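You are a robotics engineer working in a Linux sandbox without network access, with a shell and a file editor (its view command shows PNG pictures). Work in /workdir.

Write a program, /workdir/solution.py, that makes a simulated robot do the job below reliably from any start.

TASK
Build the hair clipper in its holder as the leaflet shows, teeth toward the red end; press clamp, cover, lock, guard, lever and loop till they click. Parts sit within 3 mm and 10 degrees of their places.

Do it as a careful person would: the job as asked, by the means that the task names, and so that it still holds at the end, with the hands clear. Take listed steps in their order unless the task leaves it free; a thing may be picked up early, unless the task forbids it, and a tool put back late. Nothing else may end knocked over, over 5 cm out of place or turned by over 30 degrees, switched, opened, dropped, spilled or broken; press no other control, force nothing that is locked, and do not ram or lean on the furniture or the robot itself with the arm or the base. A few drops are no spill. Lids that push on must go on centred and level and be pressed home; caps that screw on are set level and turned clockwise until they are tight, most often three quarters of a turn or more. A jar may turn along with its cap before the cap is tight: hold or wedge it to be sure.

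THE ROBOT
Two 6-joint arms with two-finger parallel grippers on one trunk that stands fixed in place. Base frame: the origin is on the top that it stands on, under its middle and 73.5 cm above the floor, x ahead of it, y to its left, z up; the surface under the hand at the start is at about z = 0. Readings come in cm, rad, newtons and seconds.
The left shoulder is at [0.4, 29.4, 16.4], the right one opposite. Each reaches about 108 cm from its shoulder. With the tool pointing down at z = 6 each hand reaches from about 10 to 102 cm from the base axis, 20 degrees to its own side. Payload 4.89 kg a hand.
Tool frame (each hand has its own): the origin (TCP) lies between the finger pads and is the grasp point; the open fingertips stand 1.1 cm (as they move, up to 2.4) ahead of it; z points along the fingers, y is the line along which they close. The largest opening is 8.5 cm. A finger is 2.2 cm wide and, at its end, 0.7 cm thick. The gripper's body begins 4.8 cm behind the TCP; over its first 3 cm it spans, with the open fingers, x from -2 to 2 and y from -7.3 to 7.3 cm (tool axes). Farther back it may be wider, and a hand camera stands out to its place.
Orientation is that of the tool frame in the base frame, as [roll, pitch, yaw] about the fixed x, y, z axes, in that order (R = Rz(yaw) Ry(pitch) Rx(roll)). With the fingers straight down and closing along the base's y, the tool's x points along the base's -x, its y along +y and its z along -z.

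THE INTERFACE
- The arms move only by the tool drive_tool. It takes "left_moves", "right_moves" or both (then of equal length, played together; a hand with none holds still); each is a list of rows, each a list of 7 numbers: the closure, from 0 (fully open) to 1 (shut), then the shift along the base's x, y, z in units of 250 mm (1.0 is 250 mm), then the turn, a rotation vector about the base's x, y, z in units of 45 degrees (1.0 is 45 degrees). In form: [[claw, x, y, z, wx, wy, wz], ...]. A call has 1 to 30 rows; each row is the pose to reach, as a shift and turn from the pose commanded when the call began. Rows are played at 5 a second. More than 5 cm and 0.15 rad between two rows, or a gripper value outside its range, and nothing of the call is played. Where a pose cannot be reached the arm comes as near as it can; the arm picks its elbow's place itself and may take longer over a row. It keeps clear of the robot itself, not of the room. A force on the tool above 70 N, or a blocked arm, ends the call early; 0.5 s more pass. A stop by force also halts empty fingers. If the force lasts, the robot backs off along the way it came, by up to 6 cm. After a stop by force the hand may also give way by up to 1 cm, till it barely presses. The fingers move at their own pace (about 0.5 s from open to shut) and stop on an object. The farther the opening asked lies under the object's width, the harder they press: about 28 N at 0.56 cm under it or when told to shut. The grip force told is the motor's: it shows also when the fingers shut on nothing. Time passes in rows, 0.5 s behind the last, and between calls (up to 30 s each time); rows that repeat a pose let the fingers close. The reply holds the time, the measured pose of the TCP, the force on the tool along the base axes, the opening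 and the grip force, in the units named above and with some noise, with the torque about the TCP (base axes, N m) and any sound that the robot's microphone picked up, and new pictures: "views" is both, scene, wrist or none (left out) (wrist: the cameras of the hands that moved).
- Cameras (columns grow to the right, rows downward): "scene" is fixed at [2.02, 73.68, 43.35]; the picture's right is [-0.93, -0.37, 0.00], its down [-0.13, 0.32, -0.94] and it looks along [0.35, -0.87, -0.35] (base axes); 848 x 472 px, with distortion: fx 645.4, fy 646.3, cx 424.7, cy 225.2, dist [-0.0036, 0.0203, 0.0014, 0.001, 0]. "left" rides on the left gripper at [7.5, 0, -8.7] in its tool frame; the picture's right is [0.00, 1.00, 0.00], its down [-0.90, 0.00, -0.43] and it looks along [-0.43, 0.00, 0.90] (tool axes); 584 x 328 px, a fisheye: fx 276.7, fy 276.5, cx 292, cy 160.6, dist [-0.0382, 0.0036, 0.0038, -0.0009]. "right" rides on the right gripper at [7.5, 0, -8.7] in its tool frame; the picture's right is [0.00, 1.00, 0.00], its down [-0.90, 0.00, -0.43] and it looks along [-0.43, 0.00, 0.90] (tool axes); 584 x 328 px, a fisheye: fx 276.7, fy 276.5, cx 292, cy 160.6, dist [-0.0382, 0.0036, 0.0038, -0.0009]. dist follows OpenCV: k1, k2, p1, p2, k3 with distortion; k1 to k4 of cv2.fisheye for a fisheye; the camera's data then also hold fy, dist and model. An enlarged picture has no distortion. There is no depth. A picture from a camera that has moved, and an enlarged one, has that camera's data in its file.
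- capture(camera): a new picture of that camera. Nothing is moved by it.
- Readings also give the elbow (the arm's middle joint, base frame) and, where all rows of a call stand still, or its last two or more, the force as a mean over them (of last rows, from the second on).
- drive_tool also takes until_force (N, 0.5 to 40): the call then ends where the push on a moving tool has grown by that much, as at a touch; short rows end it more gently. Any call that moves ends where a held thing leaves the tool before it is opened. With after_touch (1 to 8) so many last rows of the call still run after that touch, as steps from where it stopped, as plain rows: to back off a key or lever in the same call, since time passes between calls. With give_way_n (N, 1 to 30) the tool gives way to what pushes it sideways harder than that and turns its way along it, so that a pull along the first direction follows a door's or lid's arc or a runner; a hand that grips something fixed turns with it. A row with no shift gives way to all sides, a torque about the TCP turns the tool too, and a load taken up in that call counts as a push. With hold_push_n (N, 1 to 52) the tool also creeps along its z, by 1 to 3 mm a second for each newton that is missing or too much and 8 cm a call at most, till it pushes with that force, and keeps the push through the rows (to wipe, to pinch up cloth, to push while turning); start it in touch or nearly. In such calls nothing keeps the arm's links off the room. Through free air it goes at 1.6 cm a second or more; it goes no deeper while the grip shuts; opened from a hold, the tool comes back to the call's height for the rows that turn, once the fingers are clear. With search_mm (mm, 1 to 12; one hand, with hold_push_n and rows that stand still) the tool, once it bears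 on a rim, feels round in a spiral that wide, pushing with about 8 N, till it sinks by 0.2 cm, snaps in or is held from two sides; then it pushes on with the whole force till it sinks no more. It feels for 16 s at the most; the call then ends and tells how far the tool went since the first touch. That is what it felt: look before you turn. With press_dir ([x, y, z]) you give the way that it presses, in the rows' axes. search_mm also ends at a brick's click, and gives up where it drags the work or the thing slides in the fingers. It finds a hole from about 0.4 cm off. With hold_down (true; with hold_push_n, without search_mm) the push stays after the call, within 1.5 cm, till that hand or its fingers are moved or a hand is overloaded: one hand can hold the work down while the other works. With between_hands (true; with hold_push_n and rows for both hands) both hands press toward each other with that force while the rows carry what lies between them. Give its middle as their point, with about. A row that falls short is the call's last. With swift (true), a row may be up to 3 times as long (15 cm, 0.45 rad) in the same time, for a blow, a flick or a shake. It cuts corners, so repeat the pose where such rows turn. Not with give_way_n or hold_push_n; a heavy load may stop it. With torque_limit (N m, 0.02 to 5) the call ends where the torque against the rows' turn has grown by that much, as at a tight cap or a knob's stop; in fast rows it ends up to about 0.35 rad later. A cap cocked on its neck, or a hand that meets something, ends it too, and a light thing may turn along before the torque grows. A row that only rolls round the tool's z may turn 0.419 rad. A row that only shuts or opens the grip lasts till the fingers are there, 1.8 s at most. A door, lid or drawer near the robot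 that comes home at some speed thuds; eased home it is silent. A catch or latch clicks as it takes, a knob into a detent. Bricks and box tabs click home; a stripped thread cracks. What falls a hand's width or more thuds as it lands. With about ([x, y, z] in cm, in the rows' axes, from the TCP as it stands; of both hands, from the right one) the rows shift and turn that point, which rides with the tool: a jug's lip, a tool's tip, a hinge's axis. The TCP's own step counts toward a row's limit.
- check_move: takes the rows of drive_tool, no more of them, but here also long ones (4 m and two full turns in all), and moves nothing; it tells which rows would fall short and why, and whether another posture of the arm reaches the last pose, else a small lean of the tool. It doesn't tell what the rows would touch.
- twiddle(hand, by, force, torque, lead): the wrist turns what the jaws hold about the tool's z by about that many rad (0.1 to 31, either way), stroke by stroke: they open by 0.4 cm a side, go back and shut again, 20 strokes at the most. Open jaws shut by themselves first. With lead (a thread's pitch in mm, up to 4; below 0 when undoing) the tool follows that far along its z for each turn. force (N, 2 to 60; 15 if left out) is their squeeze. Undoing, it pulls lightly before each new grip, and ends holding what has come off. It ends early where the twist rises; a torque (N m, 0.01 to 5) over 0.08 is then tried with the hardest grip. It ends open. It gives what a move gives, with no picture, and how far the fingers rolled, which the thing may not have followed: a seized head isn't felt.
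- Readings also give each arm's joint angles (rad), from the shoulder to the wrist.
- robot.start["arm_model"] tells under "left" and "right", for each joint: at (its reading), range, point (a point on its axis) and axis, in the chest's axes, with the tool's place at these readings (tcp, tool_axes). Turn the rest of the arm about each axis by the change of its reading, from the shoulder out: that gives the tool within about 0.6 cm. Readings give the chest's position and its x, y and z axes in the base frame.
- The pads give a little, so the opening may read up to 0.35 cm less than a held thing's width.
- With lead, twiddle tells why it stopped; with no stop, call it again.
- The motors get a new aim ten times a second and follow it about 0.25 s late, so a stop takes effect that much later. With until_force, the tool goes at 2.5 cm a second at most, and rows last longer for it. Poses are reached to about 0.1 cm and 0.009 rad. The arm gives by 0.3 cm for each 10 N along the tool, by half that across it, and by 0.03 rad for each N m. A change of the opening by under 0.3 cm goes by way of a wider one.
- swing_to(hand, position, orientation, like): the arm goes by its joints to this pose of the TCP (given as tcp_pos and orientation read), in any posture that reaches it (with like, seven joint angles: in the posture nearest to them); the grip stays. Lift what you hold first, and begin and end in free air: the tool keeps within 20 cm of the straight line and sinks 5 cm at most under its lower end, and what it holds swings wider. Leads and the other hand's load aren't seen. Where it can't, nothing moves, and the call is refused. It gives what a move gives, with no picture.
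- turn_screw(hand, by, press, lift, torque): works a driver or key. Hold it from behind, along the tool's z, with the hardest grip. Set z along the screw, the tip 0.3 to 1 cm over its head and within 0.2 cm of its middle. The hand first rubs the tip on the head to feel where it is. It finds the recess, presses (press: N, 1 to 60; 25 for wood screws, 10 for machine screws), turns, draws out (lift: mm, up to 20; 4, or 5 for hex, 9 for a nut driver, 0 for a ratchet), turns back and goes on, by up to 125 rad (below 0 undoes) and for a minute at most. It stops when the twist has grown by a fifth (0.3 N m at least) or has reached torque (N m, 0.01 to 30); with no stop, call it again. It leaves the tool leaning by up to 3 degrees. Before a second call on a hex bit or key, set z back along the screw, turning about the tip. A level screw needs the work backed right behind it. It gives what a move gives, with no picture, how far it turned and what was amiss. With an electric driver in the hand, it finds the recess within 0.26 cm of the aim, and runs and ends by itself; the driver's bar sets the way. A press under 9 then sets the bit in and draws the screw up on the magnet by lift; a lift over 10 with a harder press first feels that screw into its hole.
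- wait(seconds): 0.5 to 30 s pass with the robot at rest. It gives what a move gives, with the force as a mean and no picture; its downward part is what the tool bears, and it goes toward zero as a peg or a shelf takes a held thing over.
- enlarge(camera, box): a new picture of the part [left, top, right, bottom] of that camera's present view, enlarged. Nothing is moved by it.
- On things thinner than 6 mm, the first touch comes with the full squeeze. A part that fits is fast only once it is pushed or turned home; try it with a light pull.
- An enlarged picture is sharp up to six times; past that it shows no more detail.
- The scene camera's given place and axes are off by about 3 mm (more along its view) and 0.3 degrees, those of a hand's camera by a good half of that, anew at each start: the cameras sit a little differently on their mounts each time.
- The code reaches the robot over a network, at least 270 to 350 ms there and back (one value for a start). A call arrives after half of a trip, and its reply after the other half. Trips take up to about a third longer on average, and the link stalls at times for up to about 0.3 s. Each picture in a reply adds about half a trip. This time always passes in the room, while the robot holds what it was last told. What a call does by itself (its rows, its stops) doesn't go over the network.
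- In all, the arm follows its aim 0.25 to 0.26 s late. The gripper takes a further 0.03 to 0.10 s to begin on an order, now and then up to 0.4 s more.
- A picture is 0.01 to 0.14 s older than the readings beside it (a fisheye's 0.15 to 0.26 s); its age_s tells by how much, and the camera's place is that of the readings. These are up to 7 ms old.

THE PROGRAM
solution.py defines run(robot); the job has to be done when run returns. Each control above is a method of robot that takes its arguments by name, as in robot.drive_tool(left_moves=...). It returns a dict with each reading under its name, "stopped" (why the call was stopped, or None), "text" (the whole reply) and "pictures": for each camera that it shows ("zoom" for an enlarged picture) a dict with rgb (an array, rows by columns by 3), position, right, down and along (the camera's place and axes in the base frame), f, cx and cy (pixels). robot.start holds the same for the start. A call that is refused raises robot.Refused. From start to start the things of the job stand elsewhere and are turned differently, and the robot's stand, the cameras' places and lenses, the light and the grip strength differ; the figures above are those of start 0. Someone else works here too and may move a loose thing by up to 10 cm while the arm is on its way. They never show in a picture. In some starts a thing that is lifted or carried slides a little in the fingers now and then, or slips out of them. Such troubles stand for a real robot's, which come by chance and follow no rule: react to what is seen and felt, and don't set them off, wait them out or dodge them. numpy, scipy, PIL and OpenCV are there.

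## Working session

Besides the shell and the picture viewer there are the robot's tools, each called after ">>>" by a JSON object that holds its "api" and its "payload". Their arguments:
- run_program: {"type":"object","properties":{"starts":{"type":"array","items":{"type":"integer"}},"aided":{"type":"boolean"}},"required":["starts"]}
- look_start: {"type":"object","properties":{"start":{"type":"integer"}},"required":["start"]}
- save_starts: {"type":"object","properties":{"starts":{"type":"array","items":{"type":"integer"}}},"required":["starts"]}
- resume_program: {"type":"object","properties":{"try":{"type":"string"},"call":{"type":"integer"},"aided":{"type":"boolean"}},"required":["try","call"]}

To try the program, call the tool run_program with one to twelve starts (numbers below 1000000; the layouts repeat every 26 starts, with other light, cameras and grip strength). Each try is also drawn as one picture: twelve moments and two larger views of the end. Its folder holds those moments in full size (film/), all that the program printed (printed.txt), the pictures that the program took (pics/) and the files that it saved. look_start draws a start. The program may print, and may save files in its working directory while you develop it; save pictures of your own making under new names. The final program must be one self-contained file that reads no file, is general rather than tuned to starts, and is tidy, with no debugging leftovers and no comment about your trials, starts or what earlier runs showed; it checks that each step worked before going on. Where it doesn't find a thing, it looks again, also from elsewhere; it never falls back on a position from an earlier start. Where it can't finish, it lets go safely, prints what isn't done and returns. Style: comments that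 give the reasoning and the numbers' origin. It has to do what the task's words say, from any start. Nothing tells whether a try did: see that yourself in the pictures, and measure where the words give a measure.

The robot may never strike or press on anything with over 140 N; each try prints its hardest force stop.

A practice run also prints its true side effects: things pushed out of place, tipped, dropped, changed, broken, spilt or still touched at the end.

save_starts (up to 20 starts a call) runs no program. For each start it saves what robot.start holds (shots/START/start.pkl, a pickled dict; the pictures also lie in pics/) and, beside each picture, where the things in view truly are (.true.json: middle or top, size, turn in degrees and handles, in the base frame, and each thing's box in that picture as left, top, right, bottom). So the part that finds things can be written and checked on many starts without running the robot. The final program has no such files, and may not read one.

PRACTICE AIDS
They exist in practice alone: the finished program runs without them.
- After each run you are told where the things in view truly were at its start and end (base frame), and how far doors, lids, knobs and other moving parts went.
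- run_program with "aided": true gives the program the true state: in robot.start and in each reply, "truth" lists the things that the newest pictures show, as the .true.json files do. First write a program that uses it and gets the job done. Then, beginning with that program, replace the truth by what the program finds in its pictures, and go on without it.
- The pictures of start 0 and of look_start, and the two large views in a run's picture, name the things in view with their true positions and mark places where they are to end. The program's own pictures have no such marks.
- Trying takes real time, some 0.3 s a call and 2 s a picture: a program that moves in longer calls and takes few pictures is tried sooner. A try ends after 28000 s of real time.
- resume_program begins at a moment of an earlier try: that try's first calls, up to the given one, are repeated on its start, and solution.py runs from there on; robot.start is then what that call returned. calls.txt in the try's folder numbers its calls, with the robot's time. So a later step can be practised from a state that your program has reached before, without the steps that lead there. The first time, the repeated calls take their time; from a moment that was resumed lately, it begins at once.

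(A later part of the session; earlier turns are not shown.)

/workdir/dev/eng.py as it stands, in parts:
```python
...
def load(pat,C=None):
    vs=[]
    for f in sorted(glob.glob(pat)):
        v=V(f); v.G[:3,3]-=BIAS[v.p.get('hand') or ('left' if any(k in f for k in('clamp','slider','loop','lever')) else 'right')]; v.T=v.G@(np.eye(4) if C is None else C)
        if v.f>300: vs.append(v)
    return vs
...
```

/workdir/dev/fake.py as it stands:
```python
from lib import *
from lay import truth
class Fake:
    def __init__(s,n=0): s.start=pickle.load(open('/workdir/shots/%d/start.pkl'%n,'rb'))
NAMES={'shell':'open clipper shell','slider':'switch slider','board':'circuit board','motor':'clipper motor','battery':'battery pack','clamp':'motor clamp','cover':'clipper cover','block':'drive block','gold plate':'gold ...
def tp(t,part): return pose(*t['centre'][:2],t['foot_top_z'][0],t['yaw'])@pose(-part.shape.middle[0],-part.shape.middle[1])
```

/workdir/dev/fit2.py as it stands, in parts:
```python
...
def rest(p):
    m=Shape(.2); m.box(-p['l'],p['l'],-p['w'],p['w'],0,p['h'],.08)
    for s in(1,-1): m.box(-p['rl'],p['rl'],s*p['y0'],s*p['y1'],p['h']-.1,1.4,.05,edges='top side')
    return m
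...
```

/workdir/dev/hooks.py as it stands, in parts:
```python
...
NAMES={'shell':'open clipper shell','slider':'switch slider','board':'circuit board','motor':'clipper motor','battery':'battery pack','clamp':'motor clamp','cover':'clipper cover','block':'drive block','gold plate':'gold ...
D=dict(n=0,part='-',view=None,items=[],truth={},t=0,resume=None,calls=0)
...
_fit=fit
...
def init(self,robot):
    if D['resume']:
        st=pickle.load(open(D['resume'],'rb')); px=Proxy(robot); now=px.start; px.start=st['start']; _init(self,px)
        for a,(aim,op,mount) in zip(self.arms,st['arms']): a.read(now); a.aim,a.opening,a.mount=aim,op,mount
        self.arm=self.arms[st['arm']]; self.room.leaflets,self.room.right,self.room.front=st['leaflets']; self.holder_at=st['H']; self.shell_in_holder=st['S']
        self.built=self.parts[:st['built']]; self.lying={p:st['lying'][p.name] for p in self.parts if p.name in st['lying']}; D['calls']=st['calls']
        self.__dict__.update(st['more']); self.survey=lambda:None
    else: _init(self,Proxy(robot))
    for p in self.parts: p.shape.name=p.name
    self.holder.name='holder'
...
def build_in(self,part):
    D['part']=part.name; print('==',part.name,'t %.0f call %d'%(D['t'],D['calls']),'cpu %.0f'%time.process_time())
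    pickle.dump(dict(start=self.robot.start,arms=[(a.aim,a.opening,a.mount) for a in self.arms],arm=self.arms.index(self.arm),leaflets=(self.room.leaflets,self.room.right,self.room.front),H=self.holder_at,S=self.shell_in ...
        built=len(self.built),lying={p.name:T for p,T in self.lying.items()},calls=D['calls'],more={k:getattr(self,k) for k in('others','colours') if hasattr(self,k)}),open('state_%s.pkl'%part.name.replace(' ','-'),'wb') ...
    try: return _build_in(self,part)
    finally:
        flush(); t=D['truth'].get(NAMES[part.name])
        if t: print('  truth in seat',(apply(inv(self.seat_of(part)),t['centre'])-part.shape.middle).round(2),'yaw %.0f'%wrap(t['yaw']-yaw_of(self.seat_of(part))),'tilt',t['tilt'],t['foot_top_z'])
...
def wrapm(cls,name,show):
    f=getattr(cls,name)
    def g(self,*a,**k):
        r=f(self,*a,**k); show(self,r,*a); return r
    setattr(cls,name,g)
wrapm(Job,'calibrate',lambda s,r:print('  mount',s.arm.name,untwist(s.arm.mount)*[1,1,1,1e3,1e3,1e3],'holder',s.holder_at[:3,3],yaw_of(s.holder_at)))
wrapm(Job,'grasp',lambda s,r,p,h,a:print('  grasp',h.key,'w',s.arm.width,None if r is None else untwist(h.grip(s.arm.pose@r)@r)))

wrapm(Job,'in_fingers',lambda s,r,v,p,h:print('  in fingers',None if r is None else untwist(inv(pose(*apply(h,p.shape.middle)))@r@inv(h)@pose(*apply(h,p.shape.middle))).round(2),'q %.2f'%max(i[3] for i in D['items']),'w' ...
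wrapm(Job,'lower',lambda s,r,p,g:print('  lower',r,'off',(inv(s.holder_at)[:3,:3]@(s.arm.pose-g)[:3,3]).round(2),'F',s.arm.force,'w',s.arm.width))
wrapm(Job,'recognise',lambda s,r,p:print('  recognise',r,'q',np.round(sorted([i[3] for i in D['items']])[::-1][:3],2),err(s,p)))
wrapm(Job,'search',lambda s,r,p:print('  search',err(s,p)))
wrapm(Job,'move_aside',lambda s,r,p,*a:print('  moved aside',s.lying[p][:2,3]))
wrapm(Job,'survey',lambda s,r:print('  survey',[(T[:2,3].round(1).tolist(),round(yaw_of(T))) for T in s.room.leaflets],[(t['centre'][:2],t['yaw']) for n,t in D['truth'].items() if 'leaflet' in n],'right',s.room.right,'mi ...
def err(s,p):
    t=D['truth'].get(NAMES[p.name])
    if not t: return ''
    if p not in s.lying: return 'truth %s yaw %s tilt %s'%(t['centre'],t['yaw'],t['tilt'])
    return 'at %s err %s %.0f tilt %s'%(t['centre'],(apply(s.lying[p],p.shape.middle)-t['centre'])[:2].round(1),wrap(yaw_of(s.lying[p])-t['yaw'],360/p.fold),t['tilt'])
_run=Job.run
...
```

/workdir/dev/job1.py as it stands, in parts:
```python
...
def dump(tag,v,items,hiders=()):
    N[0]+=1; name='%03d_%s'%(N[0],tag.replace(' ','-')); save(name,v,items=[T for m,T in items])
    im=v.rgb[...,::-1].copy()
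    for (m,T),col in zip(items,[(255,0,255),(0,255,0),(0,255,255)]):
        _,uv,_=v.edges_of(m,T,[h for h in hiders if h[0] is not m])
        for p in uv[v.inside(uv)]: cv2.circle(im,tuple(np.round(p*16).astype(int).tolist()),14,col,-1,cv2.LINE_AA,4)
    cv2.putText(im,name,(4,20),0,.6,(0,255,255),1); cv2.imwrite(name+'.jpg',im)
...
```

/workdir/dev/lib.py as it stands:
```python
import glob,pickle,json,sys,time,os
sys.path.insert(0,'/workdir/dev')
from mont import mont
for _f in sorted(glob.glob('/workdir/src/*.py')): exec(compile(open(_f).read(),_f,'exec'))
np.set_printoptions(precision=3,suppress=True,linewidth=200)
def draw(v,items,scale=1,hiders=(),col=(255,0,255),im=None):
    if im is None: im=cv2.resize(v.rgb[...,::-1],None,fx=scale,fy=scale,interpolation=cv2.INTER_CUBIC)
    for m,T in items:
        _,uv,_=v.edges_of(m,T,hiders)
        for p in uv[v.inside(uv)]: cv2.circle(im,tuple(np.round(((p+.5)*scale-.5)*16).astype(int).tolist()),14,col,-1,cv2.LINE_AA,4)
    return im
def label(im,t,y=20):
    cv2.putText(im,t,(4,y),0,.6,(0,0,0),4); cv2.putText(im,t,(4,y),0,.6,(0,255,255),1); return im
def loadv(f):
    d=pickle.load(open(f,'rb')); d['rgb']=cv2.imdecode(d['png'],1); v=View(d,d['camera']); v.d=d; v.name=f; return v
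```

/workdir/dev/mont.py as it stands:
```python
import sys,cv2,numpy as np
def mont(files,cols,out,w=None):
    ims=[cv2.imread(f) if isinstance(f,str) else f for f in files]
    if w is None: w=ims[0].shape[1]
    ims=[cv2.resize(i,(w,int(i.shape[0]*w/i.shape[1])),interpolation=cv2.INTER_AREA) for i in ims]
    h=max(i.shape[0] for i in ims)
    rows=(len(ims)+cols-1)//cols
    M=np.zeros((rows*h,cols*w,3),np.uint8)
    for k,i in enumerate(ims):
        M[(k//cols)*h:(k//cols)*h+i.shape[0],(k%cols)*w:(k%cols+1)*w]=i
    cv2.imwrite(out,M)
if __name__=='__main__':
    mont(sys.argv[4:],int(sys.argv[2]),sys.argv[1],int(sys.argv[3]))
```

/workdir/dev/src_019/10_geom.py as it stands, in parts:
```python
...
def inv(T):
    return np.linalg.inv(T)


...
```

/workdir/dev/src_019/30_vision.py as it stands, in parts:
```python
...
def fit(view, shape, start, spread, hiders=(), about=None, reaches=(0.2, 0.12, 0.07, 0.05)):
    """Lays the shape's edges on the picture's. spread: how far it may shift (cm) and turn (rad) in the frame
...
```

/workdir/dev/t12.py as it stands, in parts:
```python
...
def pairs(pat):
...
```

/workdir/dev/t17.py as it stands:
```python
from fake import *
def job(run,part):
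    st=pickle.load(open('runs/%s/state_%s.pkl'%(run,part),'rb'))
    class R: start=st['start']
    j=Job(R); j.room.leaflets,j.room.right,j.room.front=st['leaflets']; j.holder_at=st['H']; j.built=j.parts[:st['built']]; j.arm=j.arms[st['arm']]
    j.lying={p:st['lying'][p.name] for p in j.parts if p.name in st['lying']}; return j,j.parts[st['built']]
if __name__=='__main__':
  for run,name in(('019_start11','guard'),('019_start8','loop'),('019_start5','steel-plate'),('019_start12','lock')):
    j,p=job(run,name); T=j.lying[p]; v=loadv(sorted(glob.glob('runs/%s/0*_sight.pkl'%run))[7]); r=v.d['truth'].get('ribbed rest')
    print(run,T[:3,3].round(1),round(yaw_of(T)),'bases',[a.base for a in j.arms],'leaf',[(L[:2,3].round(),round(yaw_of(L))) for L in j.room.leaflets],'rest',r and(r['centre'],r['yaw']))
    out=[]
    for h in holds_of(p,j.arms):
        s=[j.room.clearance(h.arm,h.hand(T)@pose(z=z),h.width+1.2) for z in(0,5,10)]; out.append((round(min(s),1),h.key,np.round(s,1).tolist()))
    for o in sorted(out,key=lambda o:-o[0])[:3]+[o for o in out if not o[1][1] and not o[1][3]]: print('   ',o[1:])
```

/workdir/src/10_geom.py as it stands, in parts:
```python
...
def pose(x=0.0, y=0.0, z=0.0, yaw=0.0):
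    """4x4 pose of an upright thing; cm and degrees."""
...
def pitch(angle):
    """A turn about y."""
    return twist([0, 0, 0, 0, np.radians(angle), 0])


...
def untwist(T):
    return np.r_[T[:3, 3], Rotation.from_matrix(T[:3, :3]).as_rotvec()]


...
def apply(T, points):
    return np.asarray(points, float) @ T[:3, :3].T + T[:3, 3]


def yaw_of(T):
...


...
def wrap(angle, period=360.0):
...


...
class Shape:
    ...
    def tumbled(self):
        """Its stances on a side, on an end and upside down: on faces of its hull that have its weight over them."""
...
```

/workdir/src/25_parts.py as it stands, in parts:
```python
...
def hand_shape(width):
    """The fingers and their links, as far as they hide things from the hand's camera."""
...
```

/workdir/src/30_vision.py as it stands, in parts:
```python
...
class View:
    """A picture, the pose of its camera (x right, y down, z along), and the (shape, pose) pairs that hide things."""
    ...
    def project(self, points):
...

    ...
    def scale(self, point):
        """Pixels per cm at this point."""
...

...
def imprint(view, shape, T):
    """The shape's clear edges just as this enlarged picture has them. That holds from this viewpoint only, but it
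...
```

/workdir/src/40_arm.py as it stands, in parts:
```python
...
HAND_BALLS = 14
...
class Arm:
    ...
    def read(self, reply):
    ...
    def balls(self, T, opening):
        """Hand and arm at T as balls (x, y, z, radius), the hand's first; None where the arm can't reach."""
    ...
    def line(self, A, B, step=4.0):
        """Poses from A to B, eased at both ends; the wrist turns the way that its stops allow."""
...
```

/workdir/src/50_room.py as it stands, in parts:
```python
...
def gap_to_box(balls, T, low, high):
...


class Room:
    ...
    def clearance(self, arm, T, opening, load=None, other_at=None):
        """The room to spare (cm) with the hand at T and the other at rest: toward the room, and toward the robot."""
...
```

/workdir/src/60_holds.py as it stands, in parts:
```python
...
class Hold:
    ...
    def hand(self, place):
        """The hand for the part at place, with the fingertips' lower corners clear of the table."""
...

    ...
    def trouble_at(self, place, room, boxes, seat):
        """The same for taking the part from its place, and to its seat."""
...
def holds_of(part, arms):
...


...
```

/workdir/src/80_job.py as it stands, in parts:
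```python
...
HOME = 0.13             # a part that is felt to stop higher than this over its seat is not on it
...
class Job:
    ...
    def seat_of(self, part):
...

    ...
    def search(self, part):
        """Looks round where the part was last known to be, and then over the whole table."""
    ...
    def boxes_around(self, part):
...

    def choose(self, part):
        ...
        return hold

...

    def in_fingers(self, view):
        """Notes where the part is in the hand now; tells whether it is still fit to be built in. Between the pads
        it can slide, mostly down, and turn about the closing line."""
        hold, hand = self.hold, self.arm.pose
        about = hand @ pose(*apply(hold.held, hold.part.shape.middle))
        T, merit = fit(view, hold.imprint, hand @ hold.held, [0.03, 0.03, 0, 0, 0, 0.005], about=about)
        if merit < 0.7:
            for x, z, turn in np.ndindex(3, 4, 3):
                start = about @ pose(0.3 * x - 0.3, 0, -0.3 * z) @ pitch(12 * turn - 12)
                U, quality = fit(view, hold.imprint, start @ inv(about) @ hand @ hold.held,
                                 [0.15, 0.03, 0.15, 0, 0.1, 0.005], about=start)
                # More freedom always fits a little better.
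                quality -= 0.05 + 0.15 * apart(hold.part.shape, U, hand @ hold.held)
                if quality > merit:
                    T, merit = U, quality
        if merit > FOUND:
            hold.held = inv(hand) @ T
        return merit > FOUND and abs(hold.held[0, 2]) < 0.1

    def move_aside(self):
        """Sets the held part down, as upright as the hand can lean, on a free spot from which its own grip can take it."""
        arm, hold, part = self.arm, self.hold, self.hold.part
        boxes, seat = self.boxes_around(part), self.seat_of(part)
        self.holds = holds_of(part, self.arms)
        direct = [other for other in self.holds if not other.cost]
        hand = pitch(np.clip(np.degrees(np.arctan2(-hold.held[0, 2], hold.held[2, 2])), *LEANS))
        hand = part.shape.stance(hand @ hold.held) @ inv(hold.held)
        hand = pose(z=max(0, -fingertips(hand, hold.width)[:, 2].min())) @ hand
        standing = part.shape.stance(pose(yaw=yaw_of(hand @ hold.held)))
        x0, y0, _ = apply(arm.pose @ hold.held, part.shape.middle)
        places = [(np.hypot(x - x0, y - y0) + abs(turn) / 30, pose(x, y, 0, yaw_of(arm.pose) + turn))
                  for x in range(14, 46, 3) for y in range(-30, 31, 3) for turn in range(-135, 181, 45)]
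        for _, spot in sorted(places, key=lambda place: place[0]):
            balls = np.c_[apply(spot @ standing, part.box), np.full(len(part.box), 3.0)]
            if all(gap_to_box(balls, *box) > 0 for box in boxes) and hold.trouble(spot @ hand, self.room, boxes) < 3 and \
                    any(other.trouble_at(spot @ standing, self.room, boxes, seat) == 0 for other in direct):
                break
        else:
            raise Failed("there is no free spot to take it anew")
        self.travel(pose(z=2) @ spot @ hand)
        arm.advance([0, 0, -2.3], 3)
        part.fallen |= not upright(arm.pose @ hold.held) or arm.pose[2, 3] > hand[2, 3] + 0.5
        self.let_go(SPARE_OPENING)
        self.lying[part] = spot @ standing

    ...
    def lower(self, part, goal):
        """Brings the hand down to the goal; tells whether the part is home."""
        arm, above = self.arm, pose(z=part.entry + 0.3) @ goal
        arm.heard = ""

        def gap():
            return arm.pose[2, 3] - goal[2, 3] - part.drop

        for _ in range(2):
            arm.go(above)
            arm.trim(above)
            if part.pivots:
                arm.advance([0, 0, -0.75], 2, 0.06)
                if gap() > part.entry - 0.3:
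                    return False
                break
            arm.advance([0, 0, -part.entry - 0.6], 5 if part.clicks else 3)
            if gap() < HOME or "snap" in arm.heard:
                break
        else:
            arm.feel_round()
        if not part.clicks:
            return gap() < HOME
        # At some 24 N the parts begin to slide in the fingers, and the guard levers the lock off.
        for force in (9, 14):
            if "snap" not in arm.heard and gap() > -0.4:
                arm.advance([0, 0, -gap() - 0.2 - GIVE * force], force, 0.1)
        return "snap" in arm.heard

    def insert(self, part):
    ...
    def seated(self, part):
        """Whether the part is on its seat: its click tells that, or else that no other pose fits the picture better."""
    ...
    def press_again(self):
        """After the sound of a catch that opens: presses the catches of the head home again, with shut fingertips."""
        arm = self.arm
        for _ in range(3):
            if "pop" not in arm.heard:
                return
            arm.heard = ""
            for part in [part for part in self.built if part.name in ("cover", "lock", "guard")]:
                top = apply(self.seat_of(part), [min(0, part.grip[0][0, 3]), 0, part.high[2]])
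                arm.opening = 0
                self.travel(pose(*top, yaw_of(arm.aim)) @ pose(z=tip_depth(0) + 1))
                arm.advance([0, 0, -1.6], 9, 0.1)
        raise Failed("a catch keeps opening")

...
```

```bash
cd /workdir && python3 - <<'E'
def sub(f,a,b,n=1):
    s=open(f).read(); assert s.count(a)>=1,(f,a); open(f,'w').write(s.replace(a,b) if n==0 else s.replace(a,b,n))
f='src/80_job.py'
sub(f,'''        arm, above = self.arm, pose(z=part.entry + 0.3) @ goal
        arm.heard = ""

        def gap():
            return arm.pose[2, 3] - goal[2, 3] - part.drop
''','''        arm, above, earlier = self.arm, pose(z=part.entry + 0.3) @ goal, len(self.arm.heard)

        def gap():
            return arm.pose[2, 3] - goal[2, 3] - part.drop

        def clicked():
            return "snap" in arm.heard[earlier:]
''')
sub(f,'''gap() < HOME or "snap" in arm.heard:''','''gap() < HOME or clicked():''')
sub(f,'''if "snap" not in arm.heard and gap() > -0.4:''','''if not clicked() and gap() > -0.4:''')
sub(f,'''        return "snap" in arm.heard
''','''        return clicked()
''')
sub(f,'''            if "pop" not in arm.heard:
                return
            arm.heard = ""
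''','''            if "pop" not in self.arms[0].heard + self.arms[1].heard:
                return
            self.arms[0].heard = self.arms[1].heard = ""
''')
f='dev/lib.py'
sub(f,"v=View(d,d['camera']);","v=View(d,d['camera'],[(hand_shape(d['width']),d['hand'])] if 'hand' in d else []);")
f='dev/hooks.py'
sub(f,"more={k:getattr(self,k) for k in('others','colours') if hasattr(self,k)})","more={},rest={p.name:T for p,T in self.rest.items()})")
sub(f,"        self.__dict__.update(st['more']);","        self.rest={p:st['rest'][p.name] for p in self.parts if p.name in st.get('rest',{})};")
s=open(f).read(); i=s.index("wrapm(Job,'grasp'"); j=s.index("wrapm(Job,'lower'")
s=s[:i]+'''wrapm(Job,'grasp',lambda s,r,p,h:print('  grasp',h.key,'w',s.arm.width,r and untwist(inv(h.hand(s.arm.pose@h.held@inv(h.turn)))@s.arm.pose),r and len(h.imprint.points)))
_inf=Job.in_fingers
def in_fingers(s,v):
    h=s.hold.held; s.hold.imprint.name='imprint'; r=_inf(s,v); c=pose(*apply(h,s.hold.part.shape.middle))
    print('  in fingers',r,untwist(inv(c)@s.hold.held@inv(h)@c).round(2),'q0 %.2f max %.2f'%(D['items'][0][3],max(i[3] for i in D['items'])),'w',s.arm.width); return r
Job.in_fingers=in_fingers
def show_seated(s,r,p):
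    it=[i for i in D['items'] if i[0] is p.shape][-6:]
    print('  seated',r,np.round([i[3] for i in it],2),'shell',untwist(s.shell_in_holder)[[0,1,5]])
wrapm(Job,'seated',show_seated)
'''+s[j:]
open(f,'w').write(s)
sub(f,"wrapm(Job,'move_aside',lambda s,r,p,*a:print('  moved aside',s.lying[p][:2,3]))","wrapm(Job,'move_aside',lambda s,r:print('  moved aside',s.arm.pose[:3,3].round(1),'lean %.0f'%np.degrees(np.arccos(s.arm.pose[2,2]))))")
sub(f,"    return 'at %s err %s %.0f tilt %s'%(t['centre'],(apply(s.lying[p],p.shape.middle)-t['centre'])[:2].round(1),wrap(yaw_of(s.lying[p])-t['yaw'],360/p.fold),t['tilt'])",
 "    return 'at %s err %s %.0f tilt %s est %.0f'%(t['centre'],(apply(s.lying[p],p.shape.middle)-t['centre'])[:2].round(1),wrap(yaw_of(s.lying[p])-t['yaw'],360/p.fold),t['tilt'],np.degrees(np.arccos(min(1,s.lying[p][2,2]))))")
E
cat > dev/t23.py <<'E'
# offline: seated() and in_fingers() on saved views
from t17 import *
import t12,collections,re
if 'f' in sys.argv[1]:
  n=0;t0=time.time()
  for p,R,I,T,tr in t12.pairs('01[79]_start*'):
    class A: pose=I.d['hand']
    class H: held=inv(R.d['hand'])@T; part=p; imprint=imprint(R,p.shape,T)
    class J: arm=A; hold=H
    h=H.held; r=Job.in_fingers(J,I); c=pose(*apply(h,p.shape.middle)); u=untwist(inv(c)@H.held@inv(h)@c); n+=1
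    if not r or np.abs(u).max()>.06 or np.abs(tr).max()>.17: print(I.name[5:],r,u.round(2),'true',tr.round(1))
  print(n,time.time()-t0)
if 's' in sys.argv[1]:
  res=collections.defaultdict(list); _fit=fit; qs=[]
  import lib
  def spy(v,s,*a,**k):
    r=_fit(v,s,*a,**k); qs.append((s,r[1])); return r
  lib.fit=spy
  for f in sorted(glob.glob('runs/01[79]_start*/*_seated.pkl')):
    run,name=re.search(r'runs/(.*)/\d+_(.*)_seated',f).groups(); j,p=job(run,name)
    if p.clicks: continue
    j.shell_in_holder=pickle.load(open('runs/%s/state_%s.pkl'%(run,name),'rb'))['S']
    v=loadv(f); j.site_view=lambda *a:v; qs.clear(); r=j.seated(p); q=[x for s,x in qs if s is p.shape][(name=='shell'):]
    t=v.d['truth'].get(NAMES[p.name]); res[name].append((q[0],max(q[1:])-q[0]))
    if not r or t['tilt']>4 or max(q[1:])>q[0]+.05: print(f,r,np.round(q,2),t['tilt'])
  for n,r in res.items(): r=np.array(r); print(n,len(r),'q min',r[:,0].min().round(2),'gain',np.sort(r[:,1])[-4:].round(2))
E
python3 dev/t23.py fs
```

```text
017_start1/052_cover_insert.pkl True [ 0.06  0.01 -0.   -0.    0.   -0.  ] true [ 0.  -0.1 -0.1]
017_start1/077_guard_insert.pkl True [ 0.08 -0.   -0.01 -0.   -0.01 -0.  ] true [-0.1 -0.  -0. ]
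017_start2/040_motor_insert.pkl True [-0.02 -0.07  0.    0.   -0.    0.  ] true [-0.1 -0.  -0. ]
017_start3/031_slider_insert.pkl True [ 0.08 -0.03  0.02  0.    0.01  0.  ] true [-0.1 -0.  -0. ]
017_start3/041_motor_insert.pkl True [0.08 0.02 0.   0.   0.   0.  ] true [-0.  -0.   0.1]
017_start3/076_lock_insert.pkl False [-0.04  0.01  0.01 -0.    0.16 -0.  ] true [ 0.   0.1 -0. ]
017_start4/077_guard_insert.pkl True [-0.06  0.03  0.   -0.   -0.   -0.  ] true [ 0.  -0.1 -0. ]
017_start4/082_lever_insert.pkl True [ 0.06  0.06  0.03 -0.    0.02  0.  ] true [ 0.  0. -0.]
019_start5/022_shell_insert.pkl True [-0.03  0.1  -0.    0.    0.   -0.  ] true [-0.1  0.1  0. ]
019_start5/027_slider_insert.pkl True [-0.09  0.07 -0.05  0.   -0.01 -0.  ] true [ 0.   0.  -0.1]
019_start5/047_clamp_insert.pkl True [-0.06  0.01  0.    0.    0.    0.  ] true [0. 0. 0.]
019_start6/022_shell_insert.pkl True [ 0.02  0.07  0.    0.    0.   -0.  ] true [0.1 0.1 0.1]
019_start7/074_lock_insert.pkl False [ 0.08 -0.03 -0.25 -0.    0.13 -0.  ] true [ 0.  -0.  -0.1]
019_start7/081_lock_insert.pkl False [-0.03 -0.   -0.02 -0.    0.16 -0.  ] true [ 0.  -0.1 -0. ]
019_start7/088_lock_insert.pkl True [ 0.2   0.   -0.38 -0.    0.01 -0.  ] true [-0.1 -0.  -0. ]
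019_start7/095_lock_insert.pkl True [ 0.2  -0.   -0.37  0.    0.    0.  ] true [ 0.   0.1 -0. ]
019_start7/109_lock_insert.pkl True [-0.02  0.02 -0.02  0.    0.09 -0.  ] true [-0.1 -0.  -0. ]
019_start8/074_block_insert.pkl True [-0.    0.02 -0.28 -0.    0.03 -0.  ] true [ 0.   0.1 -0.4]
019_start8/089_lock_insert.pkl True [ 0.22  0.   -0.32  0.   -0.09 -0.  ] true [ 0.  0. -0.]
019_start8/100_lever_insert.pkl True [ 0.1   0.02  0.09 -0.   -0.01  0.  ] true [ 0.2 -0.   0. ]
019_start9/074_lock_insert.pkl True [ 0.24 -0.02 -0.36 -0.    0.01  0.  ] true [ 0. -0. -0.]
019_start9/089_loop_insert.pkl True [-0.07  0.   -0.   -0.    0.   -0.  ] true [-0.  0.  0.]
019_start11/053_battery_insert.pkl True [ 0.08 -0.03  0.01  0.   -0.01  0.  ] true [ 0.  0. -0.]
019_start12/086_lock_insert.pkl False [ 0.03  0.01  0.02  0.   -0.21 -0.  ] true [0.1 0.  0.1]
019_start13/022_shell_insert.pkl True [ 0.01  0.06  0.   -0.    0.    0.  ] true [0. 0. 0.]
019_start13/072_lock_insert.pkl False [ 0.22 -0.   -0.28  0.    0.12  0.  ] true [ 0. -0. -0.]
019_start13/077_guard_insert.pkl True [-0.07  0.02  0.    0.   -0.    0.  ] true [ 0.  -0.  -0.1]
019_start14/055_clamp_insert.pkl True [ 0.07 -0.01  0.    0.   -0.   -0.  ] true [-0.   0.1  0.1]
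019_start14/085_lock_insert.pkl False [-0.02  0.   -0.05 -0.   -0.11  0.  ] true [ 0.  0. -0.]
019_start14/095_lever_insert.pkl True [ 0.06 -0.02  0.   -0.   -0.    0.  ] true [-0.1  0.  -0.1]
019_start14/100_loop_insert.pkl True [ 0.07  0.02 -0.   -0.    0.    0.  ] true [ 0.1  0.  -0. ]
019_start15/037_motor_insert.pkl True [-0.06  0.01 -0.    0.   -0.    0.  ] true [ 0.  0. -0.]
019_start16/050_battery_insert.pkl True [-0.02 -0.01  0.06  0.   -0.02  0.  ] true [-0. -0.  0.]
019_start16/060_cover_insert.pkl True [-0.01  0.1   0.    0.   -0.    0.  ] true [ 0.  0. -0.]
019_start16/088_guard_insert.pkl True [-0.04 -0.09  0.   -0.   -0.    0.  ] true [ 0. -0.  0.]
019_start16/093_lever_insert.pkl True [ 0.18  0.02  0.11 -0.    0.03  0.  ] true [ 0.1  0.  -0. ]
194 25.36837935447693
runs/017_start3/032_slider_seated.pkl True [0.67 0.72 0.46 0.57 0.58 0.62] 0
runs/017_start4/038_motor_seated.pkl False [0.38 0.53] 10
runs/019_start10/042_motor_seated.pkl False [0.41 0.46 0.5  0.53] 11
runs/019_start11/049_motor_seated.pkl False [0.32 0.34 0.41 0.33 0.36 0.48] 11
runs/019_start12/038_motor_seated.pkl False [0.33 0.54] 11
runs/019_start14/043_motor_seated.pkl False [0.31 0.55] 11
runs/019_start8/038_motor_seated.pkl False [0.42 0.49 0.5  0.51 0.74] 11
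shell 16 q min 0.65 gain [-0.    0.    0.02  0.03]
slider 16 q min 0.67 gain [0.01 0.04 0.04 0.05]
board 16 q min 0.63 gain [-0.1  -0.08 -0.07 -0.03]
motor 16 q min 0.31 gain [0.16 0.21 0.24 0.32]
battery 15 q min 0.75 gain [-0.15 -0.12 -0.12 -0.11]
block 13 q min 0.52 gain [-0.13 -0.06 -0.05 -0.03]
gold-plate 13 q min 0.73 gain [-0.15 -0.14 -0.11 -0.08]
steel-plate 12 q min 0.72 gain [-0.25 -0.25 -0.24 -0.2 ]
```

```bash
cd /workdir && cat > dev/t24.py <<'E'
from t17 import *
import t12
ims=[]
for p,R,I,T,tr in t12.pairs('01[79]_start*'):
    if p.name!='lock': continue
    im=imprint(R,p.shape,T); held=inv(R.d['hand'])@T; hand=I.d['hand']; about=hand@pose(*apply(held,p.shape.middle))
    A,q0=fit(I,im,hand@held,[.03,.03,0,0,0,.005],about=about); print(I.name,len(im.points),round(q0,2),untwist(inv(about)@A@inv(hand@held)@about)[:2].round(2))
    if any(k in I.name for k in sys.argv[1:]):
        for v,U in((R,T),(I,hand@held)):
            c=v.project(apply(U,p.shape.middle)); s=v.scale(apply(U,p.shape.middle)); k=150/s
            a=draw(v,[(im,U)],k); c=c*k; ims.append(cv2.getRectSubPix(a,(700,440),tuple(c.tolist())))
cv2.imwrite('v/a.png',np.vstack([np.hstack(ims[i:i+2]) for i in range(0,len(ims),2)]))
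E
python3 dev/t24.py start9/074 start13/072 start12/086
```

```text
runs/017_start1/072_lock_insert.pkl 57 0.92 [-0.    0.02]
runs/017_start3/076_lock_insert.pkl 103 0.58 [0.   0.01]
runs/017_start4/072_lock_insert.pkl 129 0.8 [-0.    0.03]
runs/019_start7/074_lock_insert.pkl 146 0.63 [-0.05 -0.  ]
runs/019_start7/081_lock_insert.pkl 79 0.68 [-0.02 -0.  ]
runs/019_start7/088_lock_insert.pkl 103 0.68 [-0.02 -0.01]
runs/019_start7/095_lock_insert.pkl 86 0.62 [-0.01 -0.01]
runs/019_start7/102_lock_insert.pkl 52 0.79 [ 0. -0.]
runs/019_start7/109_lock_insert.pkl 82 0.65 [0.01 0.02]
runs/019_start8/089_lock_insert.pkl 146 0.56 [0.01 0.03]
runs/019_start9/074_lock_insert.pkl 133 0.67 [ 0.02 -0.03]
runs/019_start11/084_lock_insert.pkl 141 0.77 [ 0.03 -0.01]
runs/019_start12/078_lock_insert.pkl 104 0.77 [-0.    0.02]
runs/019_start12/086_lock_insert.pkl 33 0.32 [ 0.01 -0.01]
runs/019_start13/072_lock_insert.pkl 127 0.53 [ 0.02 -0.  ]
runs/019_start14/085_lock_insert.pkl 76 0.56 [-0.04 -0.  ]
runs/019_start15/075_lock_insert.pkl 145 0.77 [-0.01  0.01]
runs/019_start16/083_lock_insert.pkl 122 0.71 [-0.01 -0.  ]
```

View /workdir/v/a.png

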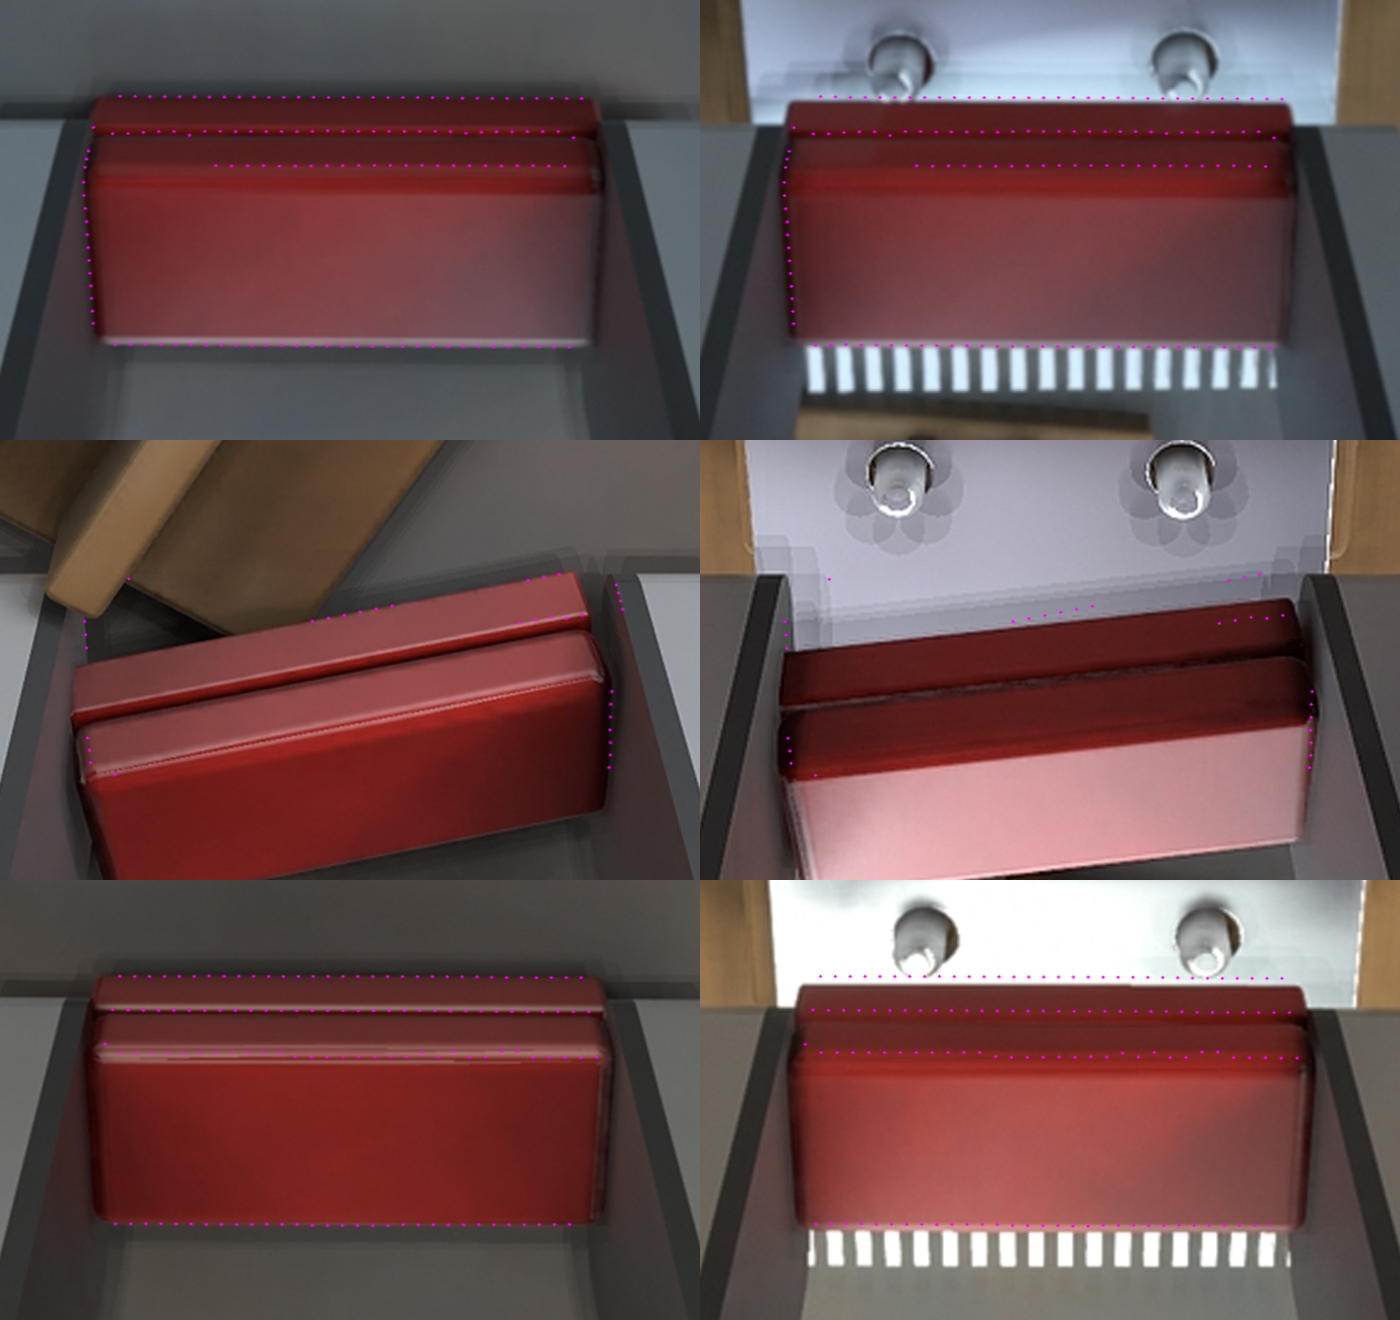

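```bash
cd /workdir && cat > dev/t25.py <<'E'
from t17 import *
import t12,collections
res=collections.defaultdict(list)
cases={'null':pose(),'z.2':pose(z=-.2),'z.4':pose(z=-.4),'z.8':pose(z=-.8),'x.3':pose(.3),'p.2':pitch(12),'p-.4':pitch(-24)}
for p,R,I,T,tr in t12.pairs('01[79]_start*'):
    if np.abs(tr).max()>.17 or 'start12/086' in I.name: continue
    im=imprint(R,p.shape,T); held=inv(R.d['hand'])@T; hand=I.d['hand']; about=hand@pose(*apply(held,p.shape.middle))
    for name,M in cases.items():
        T0=about@inv(M)@inv(about)@hand@held
        def tryit(M,spread):
            s=about@M; U,q=fit(I,im,s@inv(about)@T0,spread,about=s); return q,untwist(inv(about)@U@inv(T0)@about)
        q0,u0=tryit(pose(),[.03,.03,0,0,0,.005])
        z=max((tryit(pose(z=-z),[.015,.03,.15,0,0,.005]) for z in(.25,.5,.75,1)),key=lambda f:f[0])
        x=max((tryit(pose(x),[.15,.03,0,0,0,.005]) for x in(-.3,.3)),key=lambda f:f[0])
        t=max((tryit(pitch(a),[.05,.03,.05,0,.1,.005]) for a in(-24,-12,12,24)),key=lambda f:f[0])
        res[name].append((p.name,q0,u0[0],z[0],z[1][2],x[0],x[1][0],t[0],t[1][4]))
pickle.dump(res,open('v/t25.pkl','wb'))
for name,r in res.items():
    a=np.array([x[1:] for x in r]); pc=lambda v:np.percentile(v,[0,5,50,95,100]).round(2)
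    print(name,'q0',pc(a[:,0]),'zgain',pc(a[:,2]-a[:,0]),'z',pc(a[:,3]),'\n     xgain',pc(a[:,4]-a[:,0]),'pgain',pc(a[:,6]-a[:,0]),'x0',pc(a[:,1]))
E
python3 dev/t25.py
```

```text
null q0 [0.17 0.62 0.81 0.9  0.95] zgain [-0.41 -0.29 -0.    0.05  0.31] z [-0.71 -0.23 -0.02  0.06  0.14] 
     xgain [-0.66 -0.61 -0.29  0.04  0.55] pgain [-0.54 -0.46 -0.    0.1   0.38] x0 [-0.07 -0.05  0.    0.05  0.08]
z.2 q0 [0.15 0.25 0.51 0.7  0.83] zgain [-0.42  0.07  0.3   0.51  0.66] z [-0.55 -0.29 -0.2  -0.12 -0.05] 
     xgain [-0.52 -0.1   0.08  0.36  0.59] pgain [-0.21 -0.14  0.15  0.39  0.59] x0 [-0.14 -0.12 -0.07  0.    0.09]
z.4 q0 [0.   0.08 0.23 0.46 0.68] zgain [0.04 0.34 0.55 0.77 0.87] z [-0.63 -0.48 -0.39 -0.31 -0.07] 
     xgain [-0.06  0.01  0.28  0.45  0.74] pgain [-0.1   0.    0.22  0.52  0.72] x0 [-0.12 -0.05 -0.    0.02  0.04]
z.8 q0 [0.03 0.06 0.18 0.34 0.49] zgain [0.31 0.4  0.6  0.79 0.89] z [-1.02 -0.87 -0.79 -0.7  -0.47] 
     xgain [-0.07 -0.02  0.16  0.36  0.49] pgain [-0.07  0.    0.2   0.39  0.56] x0 [-0.05 -0.02  0.    0.03  0.06]
x.3 q0 [0.03 0.12 0.26 0.49 0.62] zgain [-0.21 -0.12 -0.    0.16  0.32] z [-1.42 -1.17 -0.3   0.01  0.1 ] 
     xgain [0.11 0.25 0.56 0.74 0.78] pgain [-0.24 -0.14  0.2   0.59  0.69] x0 [-0.03 -0.02  0.01  0.07  0.1 ]
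p.2 q0 [0.08 0.2  0.43 0.64 0.85] zgain [-0.22 -0.11  0.01  0.1   0.25] z [-1.18 -0.98 -0.14  0.04  0.12] 
     xgain [-0.43 -0.25  0.02  0.25  0.37] pgain [0.07 0.13 0.39 0.63 0.66] x0 [-0.08 -0.03  0.    0.06  0.08]
p-.4 q0 [0.06 0.11 0.25 0.45 0.57] zgain [-0.21 -0.04  0.07  0.27  0.35] z [-1.31 -1.17 -0.43 -0.08  0.06] 
     xgain [-0.16 -0.05  0.08  0.23  0.5 ] pgain [0.19 0.33 0.56 0.77 0.84] x0 [-0.06 -0.03 -0.    0.03  0.05]
```

```bash
cd /workdir && python3 - <<'E'
import pickle,numpy as np
res=pickle.load(open('v/t25.pkl','rb'))
for x in res['null']:
    if max(x[3],x[5],x[7])-x[1]>.1 or x[1]<.5: print(x[0],np.round(x[1:],2))
for name,r in res.items():
    a=np.array([x[1:] for x in r]); m=np.c_[a[:,0],a[:,2]-.12,a[:,4]-.15,a[:,6]-.22]
    print(name,np.bincount(m.argmax(1),minlength=4),'low',(m.max(1)<.4).sum())
E
```

```text
guard [ 0.69 -0.05  0.66 -0.09  0.83  0.05  0.75 -0.08]
slider [ 0.6   0.05  0.79  0.14  0.83  0.1   0.81 -0.01]
battery [ 0.7   0.05  0.72  0.08  0.82  0.08  0.78 -0.06]
lever [ 0.62  0.07  0.26 -0.71  0.66  0.09  0.78  0.03]
slider [ 0.37 -0.01  0.69 -0.23  0.79 -0.12  0.75 -0.03]
lock [ 0.65  0.01  0.77 -0.07  0.43 -0.26  0.82  0.12]
lock [ 0.56  0.01  0.51 -0.02  0.43  0.27  0.67  0.15]
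battery [ 0.69  0.05  0.43 -0.38  0.82  0.09  0.82 -0.03]
lock [0.53 0.02 0.49 0.   0.39 0.3  0.66 0.14]
lever [0.74 0.06 0.81 0.09 0.78 0.08 0.85 0.02]
battery [ 0.56  0.01  0.46 -0.09  0.59  0.06  0.67 -0.06]
lock [ 0.71 -0.01  0.7  -0.03  0.45 -0.29  0.81  0.1 ]
lever [ 0.17  0.03  0.28 -0.35  0.72  0.27  0.51 -0.57]
null [188   0   3   0] low 0
z.2 [ 18 171   2   0] low 0
z.4 [  2 189   0   0] low 0
z.8 [  0 191   0   0] low 0
x.3 [  3   0 188   0] low 1
p.2 [ 23   1   0 167] low 2
p-.4 [  1   0   0 190] low 1
```

```bash
cd /workdir && python3 - <<'E'
f='src/80_job.py'
s=open(f).read(); i=s.index("    def in_fingers("); j=s.index("    def move_aside(")
s=s[:i]+'''    def in_fingers(self, view):
        """Notes where the part is in the hand now; tells whether it is still fit to be built in."""
        hold, hand = self.hold, self.arm.pose
        about = hand @ pose(*apply(hold.held, hold.part.shape.middle))
        # It has stayed, slid down or along, or turned about the closing line. One picture can't tell a mix of these
        # from none, and as highlights wander, each has to fit better by a margin.
        guesses = [(pose(), [0.03, 0.03, 0, 0, 0, 0.005], 0)]
        guesses += [(pose(z=-z), [0.015, 0.03, 0.15, 0, 0, 0.005], 0.12) for z in (0.25, 0.5, 0.75, 1)]
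        guesses += [(pose(x), [0.15, 0.03, 0, 0, 0, 0.005], 0.15) for x in (-0.3, 0.3)]
        guesses += [(pitch(turn), [0.05, 0.03, 0.05, 0, 0.1, 0.005], 0.22) for turn in (-24, -12, 12, 24)]
        held, best = hold.held, 0.35
        for move, spread, margin in guesses:
            T, quality = fit(view, hold.imprint, about @ move @ inv(about) @ hand @ held, spread, about=about @ move)
            if quality - margin > best:
                hold.held, best = inv(hand) @ T, quality - margin
        return best > 0.35 and abs(hold.held[0, 2]) < 0.1

'''+s[j:]
open(f,'w').write(s)
E
cat > dev/t26.py <<'E'
from t17 import *
for run,name in(('019_start11','guard'),('019_start8','loop'),('019_start5','steel-plate'),('019_start12','lock'),('019_start13','shell'),('019_start13','battery')):
    j,p=job(run,name); j.holds=holds_of(p,j.arms); t=time.time()
    try: h=j.choose(p); print(run,name,j.lying[p][:2,3].round(1),h.key,h.cost,round(h.trouble_at(j.lying[p],j.room,j.boxes_around(p),j.seat_of(p)),1),'%.2fs'%(time.time()-t))
    except Failed as e: print(run,name,e)
# tumbled parts: which hold, and how is it set down?
j,p=job('019_start13','battery')
for p in j.parts[1:]:
  for S in p.shape.tumbled():
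    out=[]
    for yaw in(0,50,100,200,290):
        j.lying[p]=pose(24,-2,0,yaw)@S; j.holds=holds_of(p,j.arms); j.lying={p:j.lying[p]}
        try: h=j.choose(p); out.append('%s%d/%.0f'%('x'*h.crosswise,h.key[3],h.cost+h.trouble_at(j.lying[p],j.room,j.boxes_around(p),j.seat_of(p))))
        except Failed: out.append('-')
    print(p.name,inv(S)[:3,2].round(1),out)
E
python3 dev/t26.py
```

```text
019_start11 guard [  7.3 -29.1] ('right', True, 0, -30) 27.0 0.2 0.06s
019_start8 loop [28.8 30.9] ('left', False, 0, 0) False 0 0.02s
019_start5 steel-plate [ 42.1 -11. ] ('left', True, 0, 0) 21.0 15 0.18s
019_start12 lock [ 42.8 -18. ] ('left', False, 0, 0) False 0 0.01s
019_start13 shell [19.  2.] ('left', False, 0, 0) False 0 0.03s
019_start13 battery [32.2 31.1] ('left', False, 0, 0) False 0 0.01s
slider [-0.  0. -1.] ['-120/137', '-120/138', '-120/136', '-120/136', '-120/136']
slider [ 0. -1.  0.] ['-30/28', 'x-30/31', '60/36', '60/48', '90/68']
slider [0. 1. 0.] ['-30/29', '90/68', '90/68', '-30/28', '-30/30']
slider [-1.  0.  0.] ['90/68', '75/66', '-30/28', '-30/30', '60/48']
slider [1. 0. 0.] ['75/50', '60/32', '60/32', '90/68', '-30/28']
board [ 0.4  0.  -0.9] ['135/122', '120/106', '135/122', '150/140', '-90/102']
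motor [-0.  0. -1.] ['x-120/138', '150/140', '-120/137', 'x-120/137', '-120/136']
motor [ 0.  -1.  -0.2] ['x60/37', 'x60/37', 'x75/51', 'x75/66', 'x90/69']
motor [0.  1.  0.2] ['x-30/27', 'x75/51', 'x75/51', 'x-30/27', 'x-30/28']
motor [-1.  0.  0.] ['75/50', '75/50', '-30/28', '-30/29', '60/32']
motor [1. 0. 0.] ['75/50', '60/32', '60/32', '75/50', '-30/28']
battery [ 0.  0. -1.] ['x-120/140', '150/140', '-120/136', 'x-120/137', '-120/136']
battery [ 0. -1.  0.] ['x-30/30', 'x-30/31', 'x60/37', 'x75/51', 'x90/69']
battery [0. 1. 0.] ['x-30/31', 'x90/69', 'x90/69', 'x-30/29', 'x60/33']
battery [-1.  0.  0.] ['75/50', '75/50', '-30/28', '-30/29', '60/32']
battery [1. 0. 0.] ['75/50', '45/32', '60/32', '75/50', '-30/27']
clamp [-0.  0. -1.] ['x-120/138', '150/140', '-120/136', 'x-120/137', '-120/136']
clamp [-1.  0.  0.] ['90/68', '90/68', '-30/28', '60/32', '75/50']
clamp [1. 0. 0.] ['75/50', '60/32', '75/50', '90/68', '-30/28']
cover [-0.  0. -1.] ['165/158', '150/140', '-120/136', '150/140', '-120/136']
block [-0.  0. -1.] ['x-120/138', '150/140', '-120/136', 'x-120/137', '-120/136']
block [-1.  0.  0.] ['90/68', '90/68', '-30/28', '-30/30', '75/50']
block [1. 0. 0.] ['75/50', '60/32', '60/42', '90/68', '-30/28']
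gold plate [-0.  0. -1.] ['x-120/138', '150/140', '-120/136', 'x-120/137', '-120/136']
steel plate [-0.  0. -1.] ['x-120/138', '150/140', '-120/136', 'x-120/137', '-120/136']
lock [-0.  0. -1.] ['x-120/138', '150/140', '-120/136', 'x-120/137', '-120/136']
lock [-1.  0.  0.] ['90/68', '90/68', '-30/28', '60/32', '75/50']
lock [1. 0. 0.] ['75/50', '60/32', '60/50', '90/68', '-30/28']
guard [-0.  0. -1.] ['x-120/138', 'x-120/138', '-120/136', '-120/137', '-120/137']
guard [1. 0. 0.] ['75/50', '60/33', '75/50', '90/68', '-30/29']
lever [-0.1  0.  -1. ] ['-120/136', '-120/136', 'x-120/136', '-120/136', 'x-120/139']
lever [ 0.1 -1.   0. ] ['-30/28', '-30/30', '60/32', '90/68', '90/68']
lever [-0.1  1.   0. ] ['-30/61', '90/68', '90/68', '-30/28', '60/32']
loop [-0.  0. -1.] ['x-120/138', '150/140', '-120/137', 'x-120/137', '-120/136']
loop [-0.3 -1.   0. ] ['x120/117', 'x-30/30', 'x75/51', 'x60/34', 'x90/69']
loop [-0.3  1.   0. ] ['x120/117', 'x90/69', 'x-60/63', 'x-30/31', 'x60/34']
loop [ 1.  -0.2  0. ] ['75/50', '60/32', '60/32', '90/68', '-30/28']
```

```bash
cd /workdir && cat > dev/t27.py <<'E'
from t17 import *
j,p=job('019_start5','steel-plate'); T=j.lying[p]; print(T[:3,3],yaw_of(T),[(L[:2,3],yaw_of(L)) for L in j.room.leaflets],j.holder_at[:3,3])
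out=[]
for h in holds_of(p,j.arms):
    t=h.trouble_at(T,j.room,j.boxes_around(p),j.seat_of(p))
    if t<np.inf or h.direct:
        H=h.hand(T); b=np.vstack([h.arm.balls(H@pose(z=z),h.width+1.2)[:HAND_BALLS] for z in(0,5,10)])
        out.append((h.cost+t,h.key,np.min([j.room.clearance(h.arm,H@pose(z=z),h.width+1.2) for z in(0,5,10)],0).round(1),[round(gap_to_box(b,*x),1) for x in j.boxes_around(p)][-2:]))
for o in sorted(out,key=lambda o:o[0])[:12]: print(o)
E
python3 dev/t27.py; grep -A14 "== steel" runs/019_start5/log.txt | cut -c1-200;  python3 dev/mont.py v/a.png 2 600 $(ls runs/019_start5/*steel*.jpg | head -4)
```

```text
[ 42.081 -11.034   1.4  ] -84.844896545736 [(array([55.3,  5.3]), np.float64(-90.0)), (array([55.9, 71.6]), np.float64(-90.2))] [30.057  5.497 -0.013]
(np.float64(36.0), ('left', True, 0, 0), array([ 2.1, 12.1]), [np.float64(6.9), np.float64(6.6)])
(np.float64(36.0), ('right', True, 0, 0), array([ 2.1, 18.3]), [np.float64(6.9), np.float64(6.6)])
(np.float64(39.0), ('left', True, 0, -15), array([ 2.3, 10.4]), [np.float64(6.1), np.float64(5.1)])
(np.float64(39.0), ('left', True, 180, 15), array([ 2.2, 10.4]), [np.float64(6.1), np.float64(5.1)])
(np.float64(39.0), ('right', True, 0, -15), array([ 2.3, 18.1]), [np.float64(6.1), np.float64(5.1)])
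(np.float64(39.0), ('right', True, 180, 15), array([ 2.2, 18.1]), [np.float64(6.1), np.float64(5.1)])
(np.float64(39.664945492872405), ('left', True, 0, 15), array([ 1.7, 13.8]), [np.float64(7.1), np.float64(8.3)])
(np.float64(39.664945492872405), ('right', True, 0, 15), array([ 1.7, 18. ]), [np.float64(7.1), np.float64(8.3)])
(np.float64(42.0), ('left', True, 0, -30), array([2.4, 8.4]), [np.float64(5.0), np.float64(3.2)])
(np.float64(42.0), ('left', True, 180, 30), array([2.4, 8.4]), [np.float64(5.0), np.float64(3.2)])
(np.float64(42.0), ('right', True, 0, -30), array([ 2.4, 17.1]), [np.float64(5.0), np.float64(3.2)])
(np.float64(42.0), ('right', True, 180, 30), array([ 2.4, 17.1]), [np.float64(5.0), np.float64(3.2)])
== steel plate t 581 call 271 cpu 83
  recognise True q [0.85 0.85 0.7 ] at [42.1, -12.2, 1.6] err [0.1 0. ] -0 tilt 0
  grasp ('left', True, 0, 0) w 5.38 None
  recognise True q [0.84 0.83 0.69] at [42.2, -12.4, 1.6] err [ 0. -0.] 0 tilt 0
  grasp ('left', True, 0, 0) w 5.4 None
  recognise True q [0.85 0.85 0.7 ] at [42.2, -12.2, 1.6] err [0. 0.] -0 tilt 0
  grasp ('left', True, 0, 0) w 5.41 None
  recognise True q [0.85 0.85 0.7 ] at [42.2, -12.2, 1.6] err [ 0. -0.] 0 tilt 0
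  grasp ('left', True, 0, 0) w 5.42 None
  recognise True q [0.84 0.83 0.68] at [42.2, -12.6, 1.6] err [0.1 0. ] 0 tilt 0
  grasp ('left', True, 0, 0) w 5.39 None
  recognise True q [0.83 0.83 0.68] at [42.2, -12.6, 1.6] err [0.1 0. ] -0 tilt 0
  grasp ('left', True, 0, 0) w 5.42 None
  recognise True q [0.83 0.83 0.68] at [42.3, -12.7, 1.6] err [0.1 0.1] -0 tilt 0
  grasp ('left', True, 0, 0) w 4.17 [-0.044 -0.023  0.033  0.006  0.007  0.004]
```

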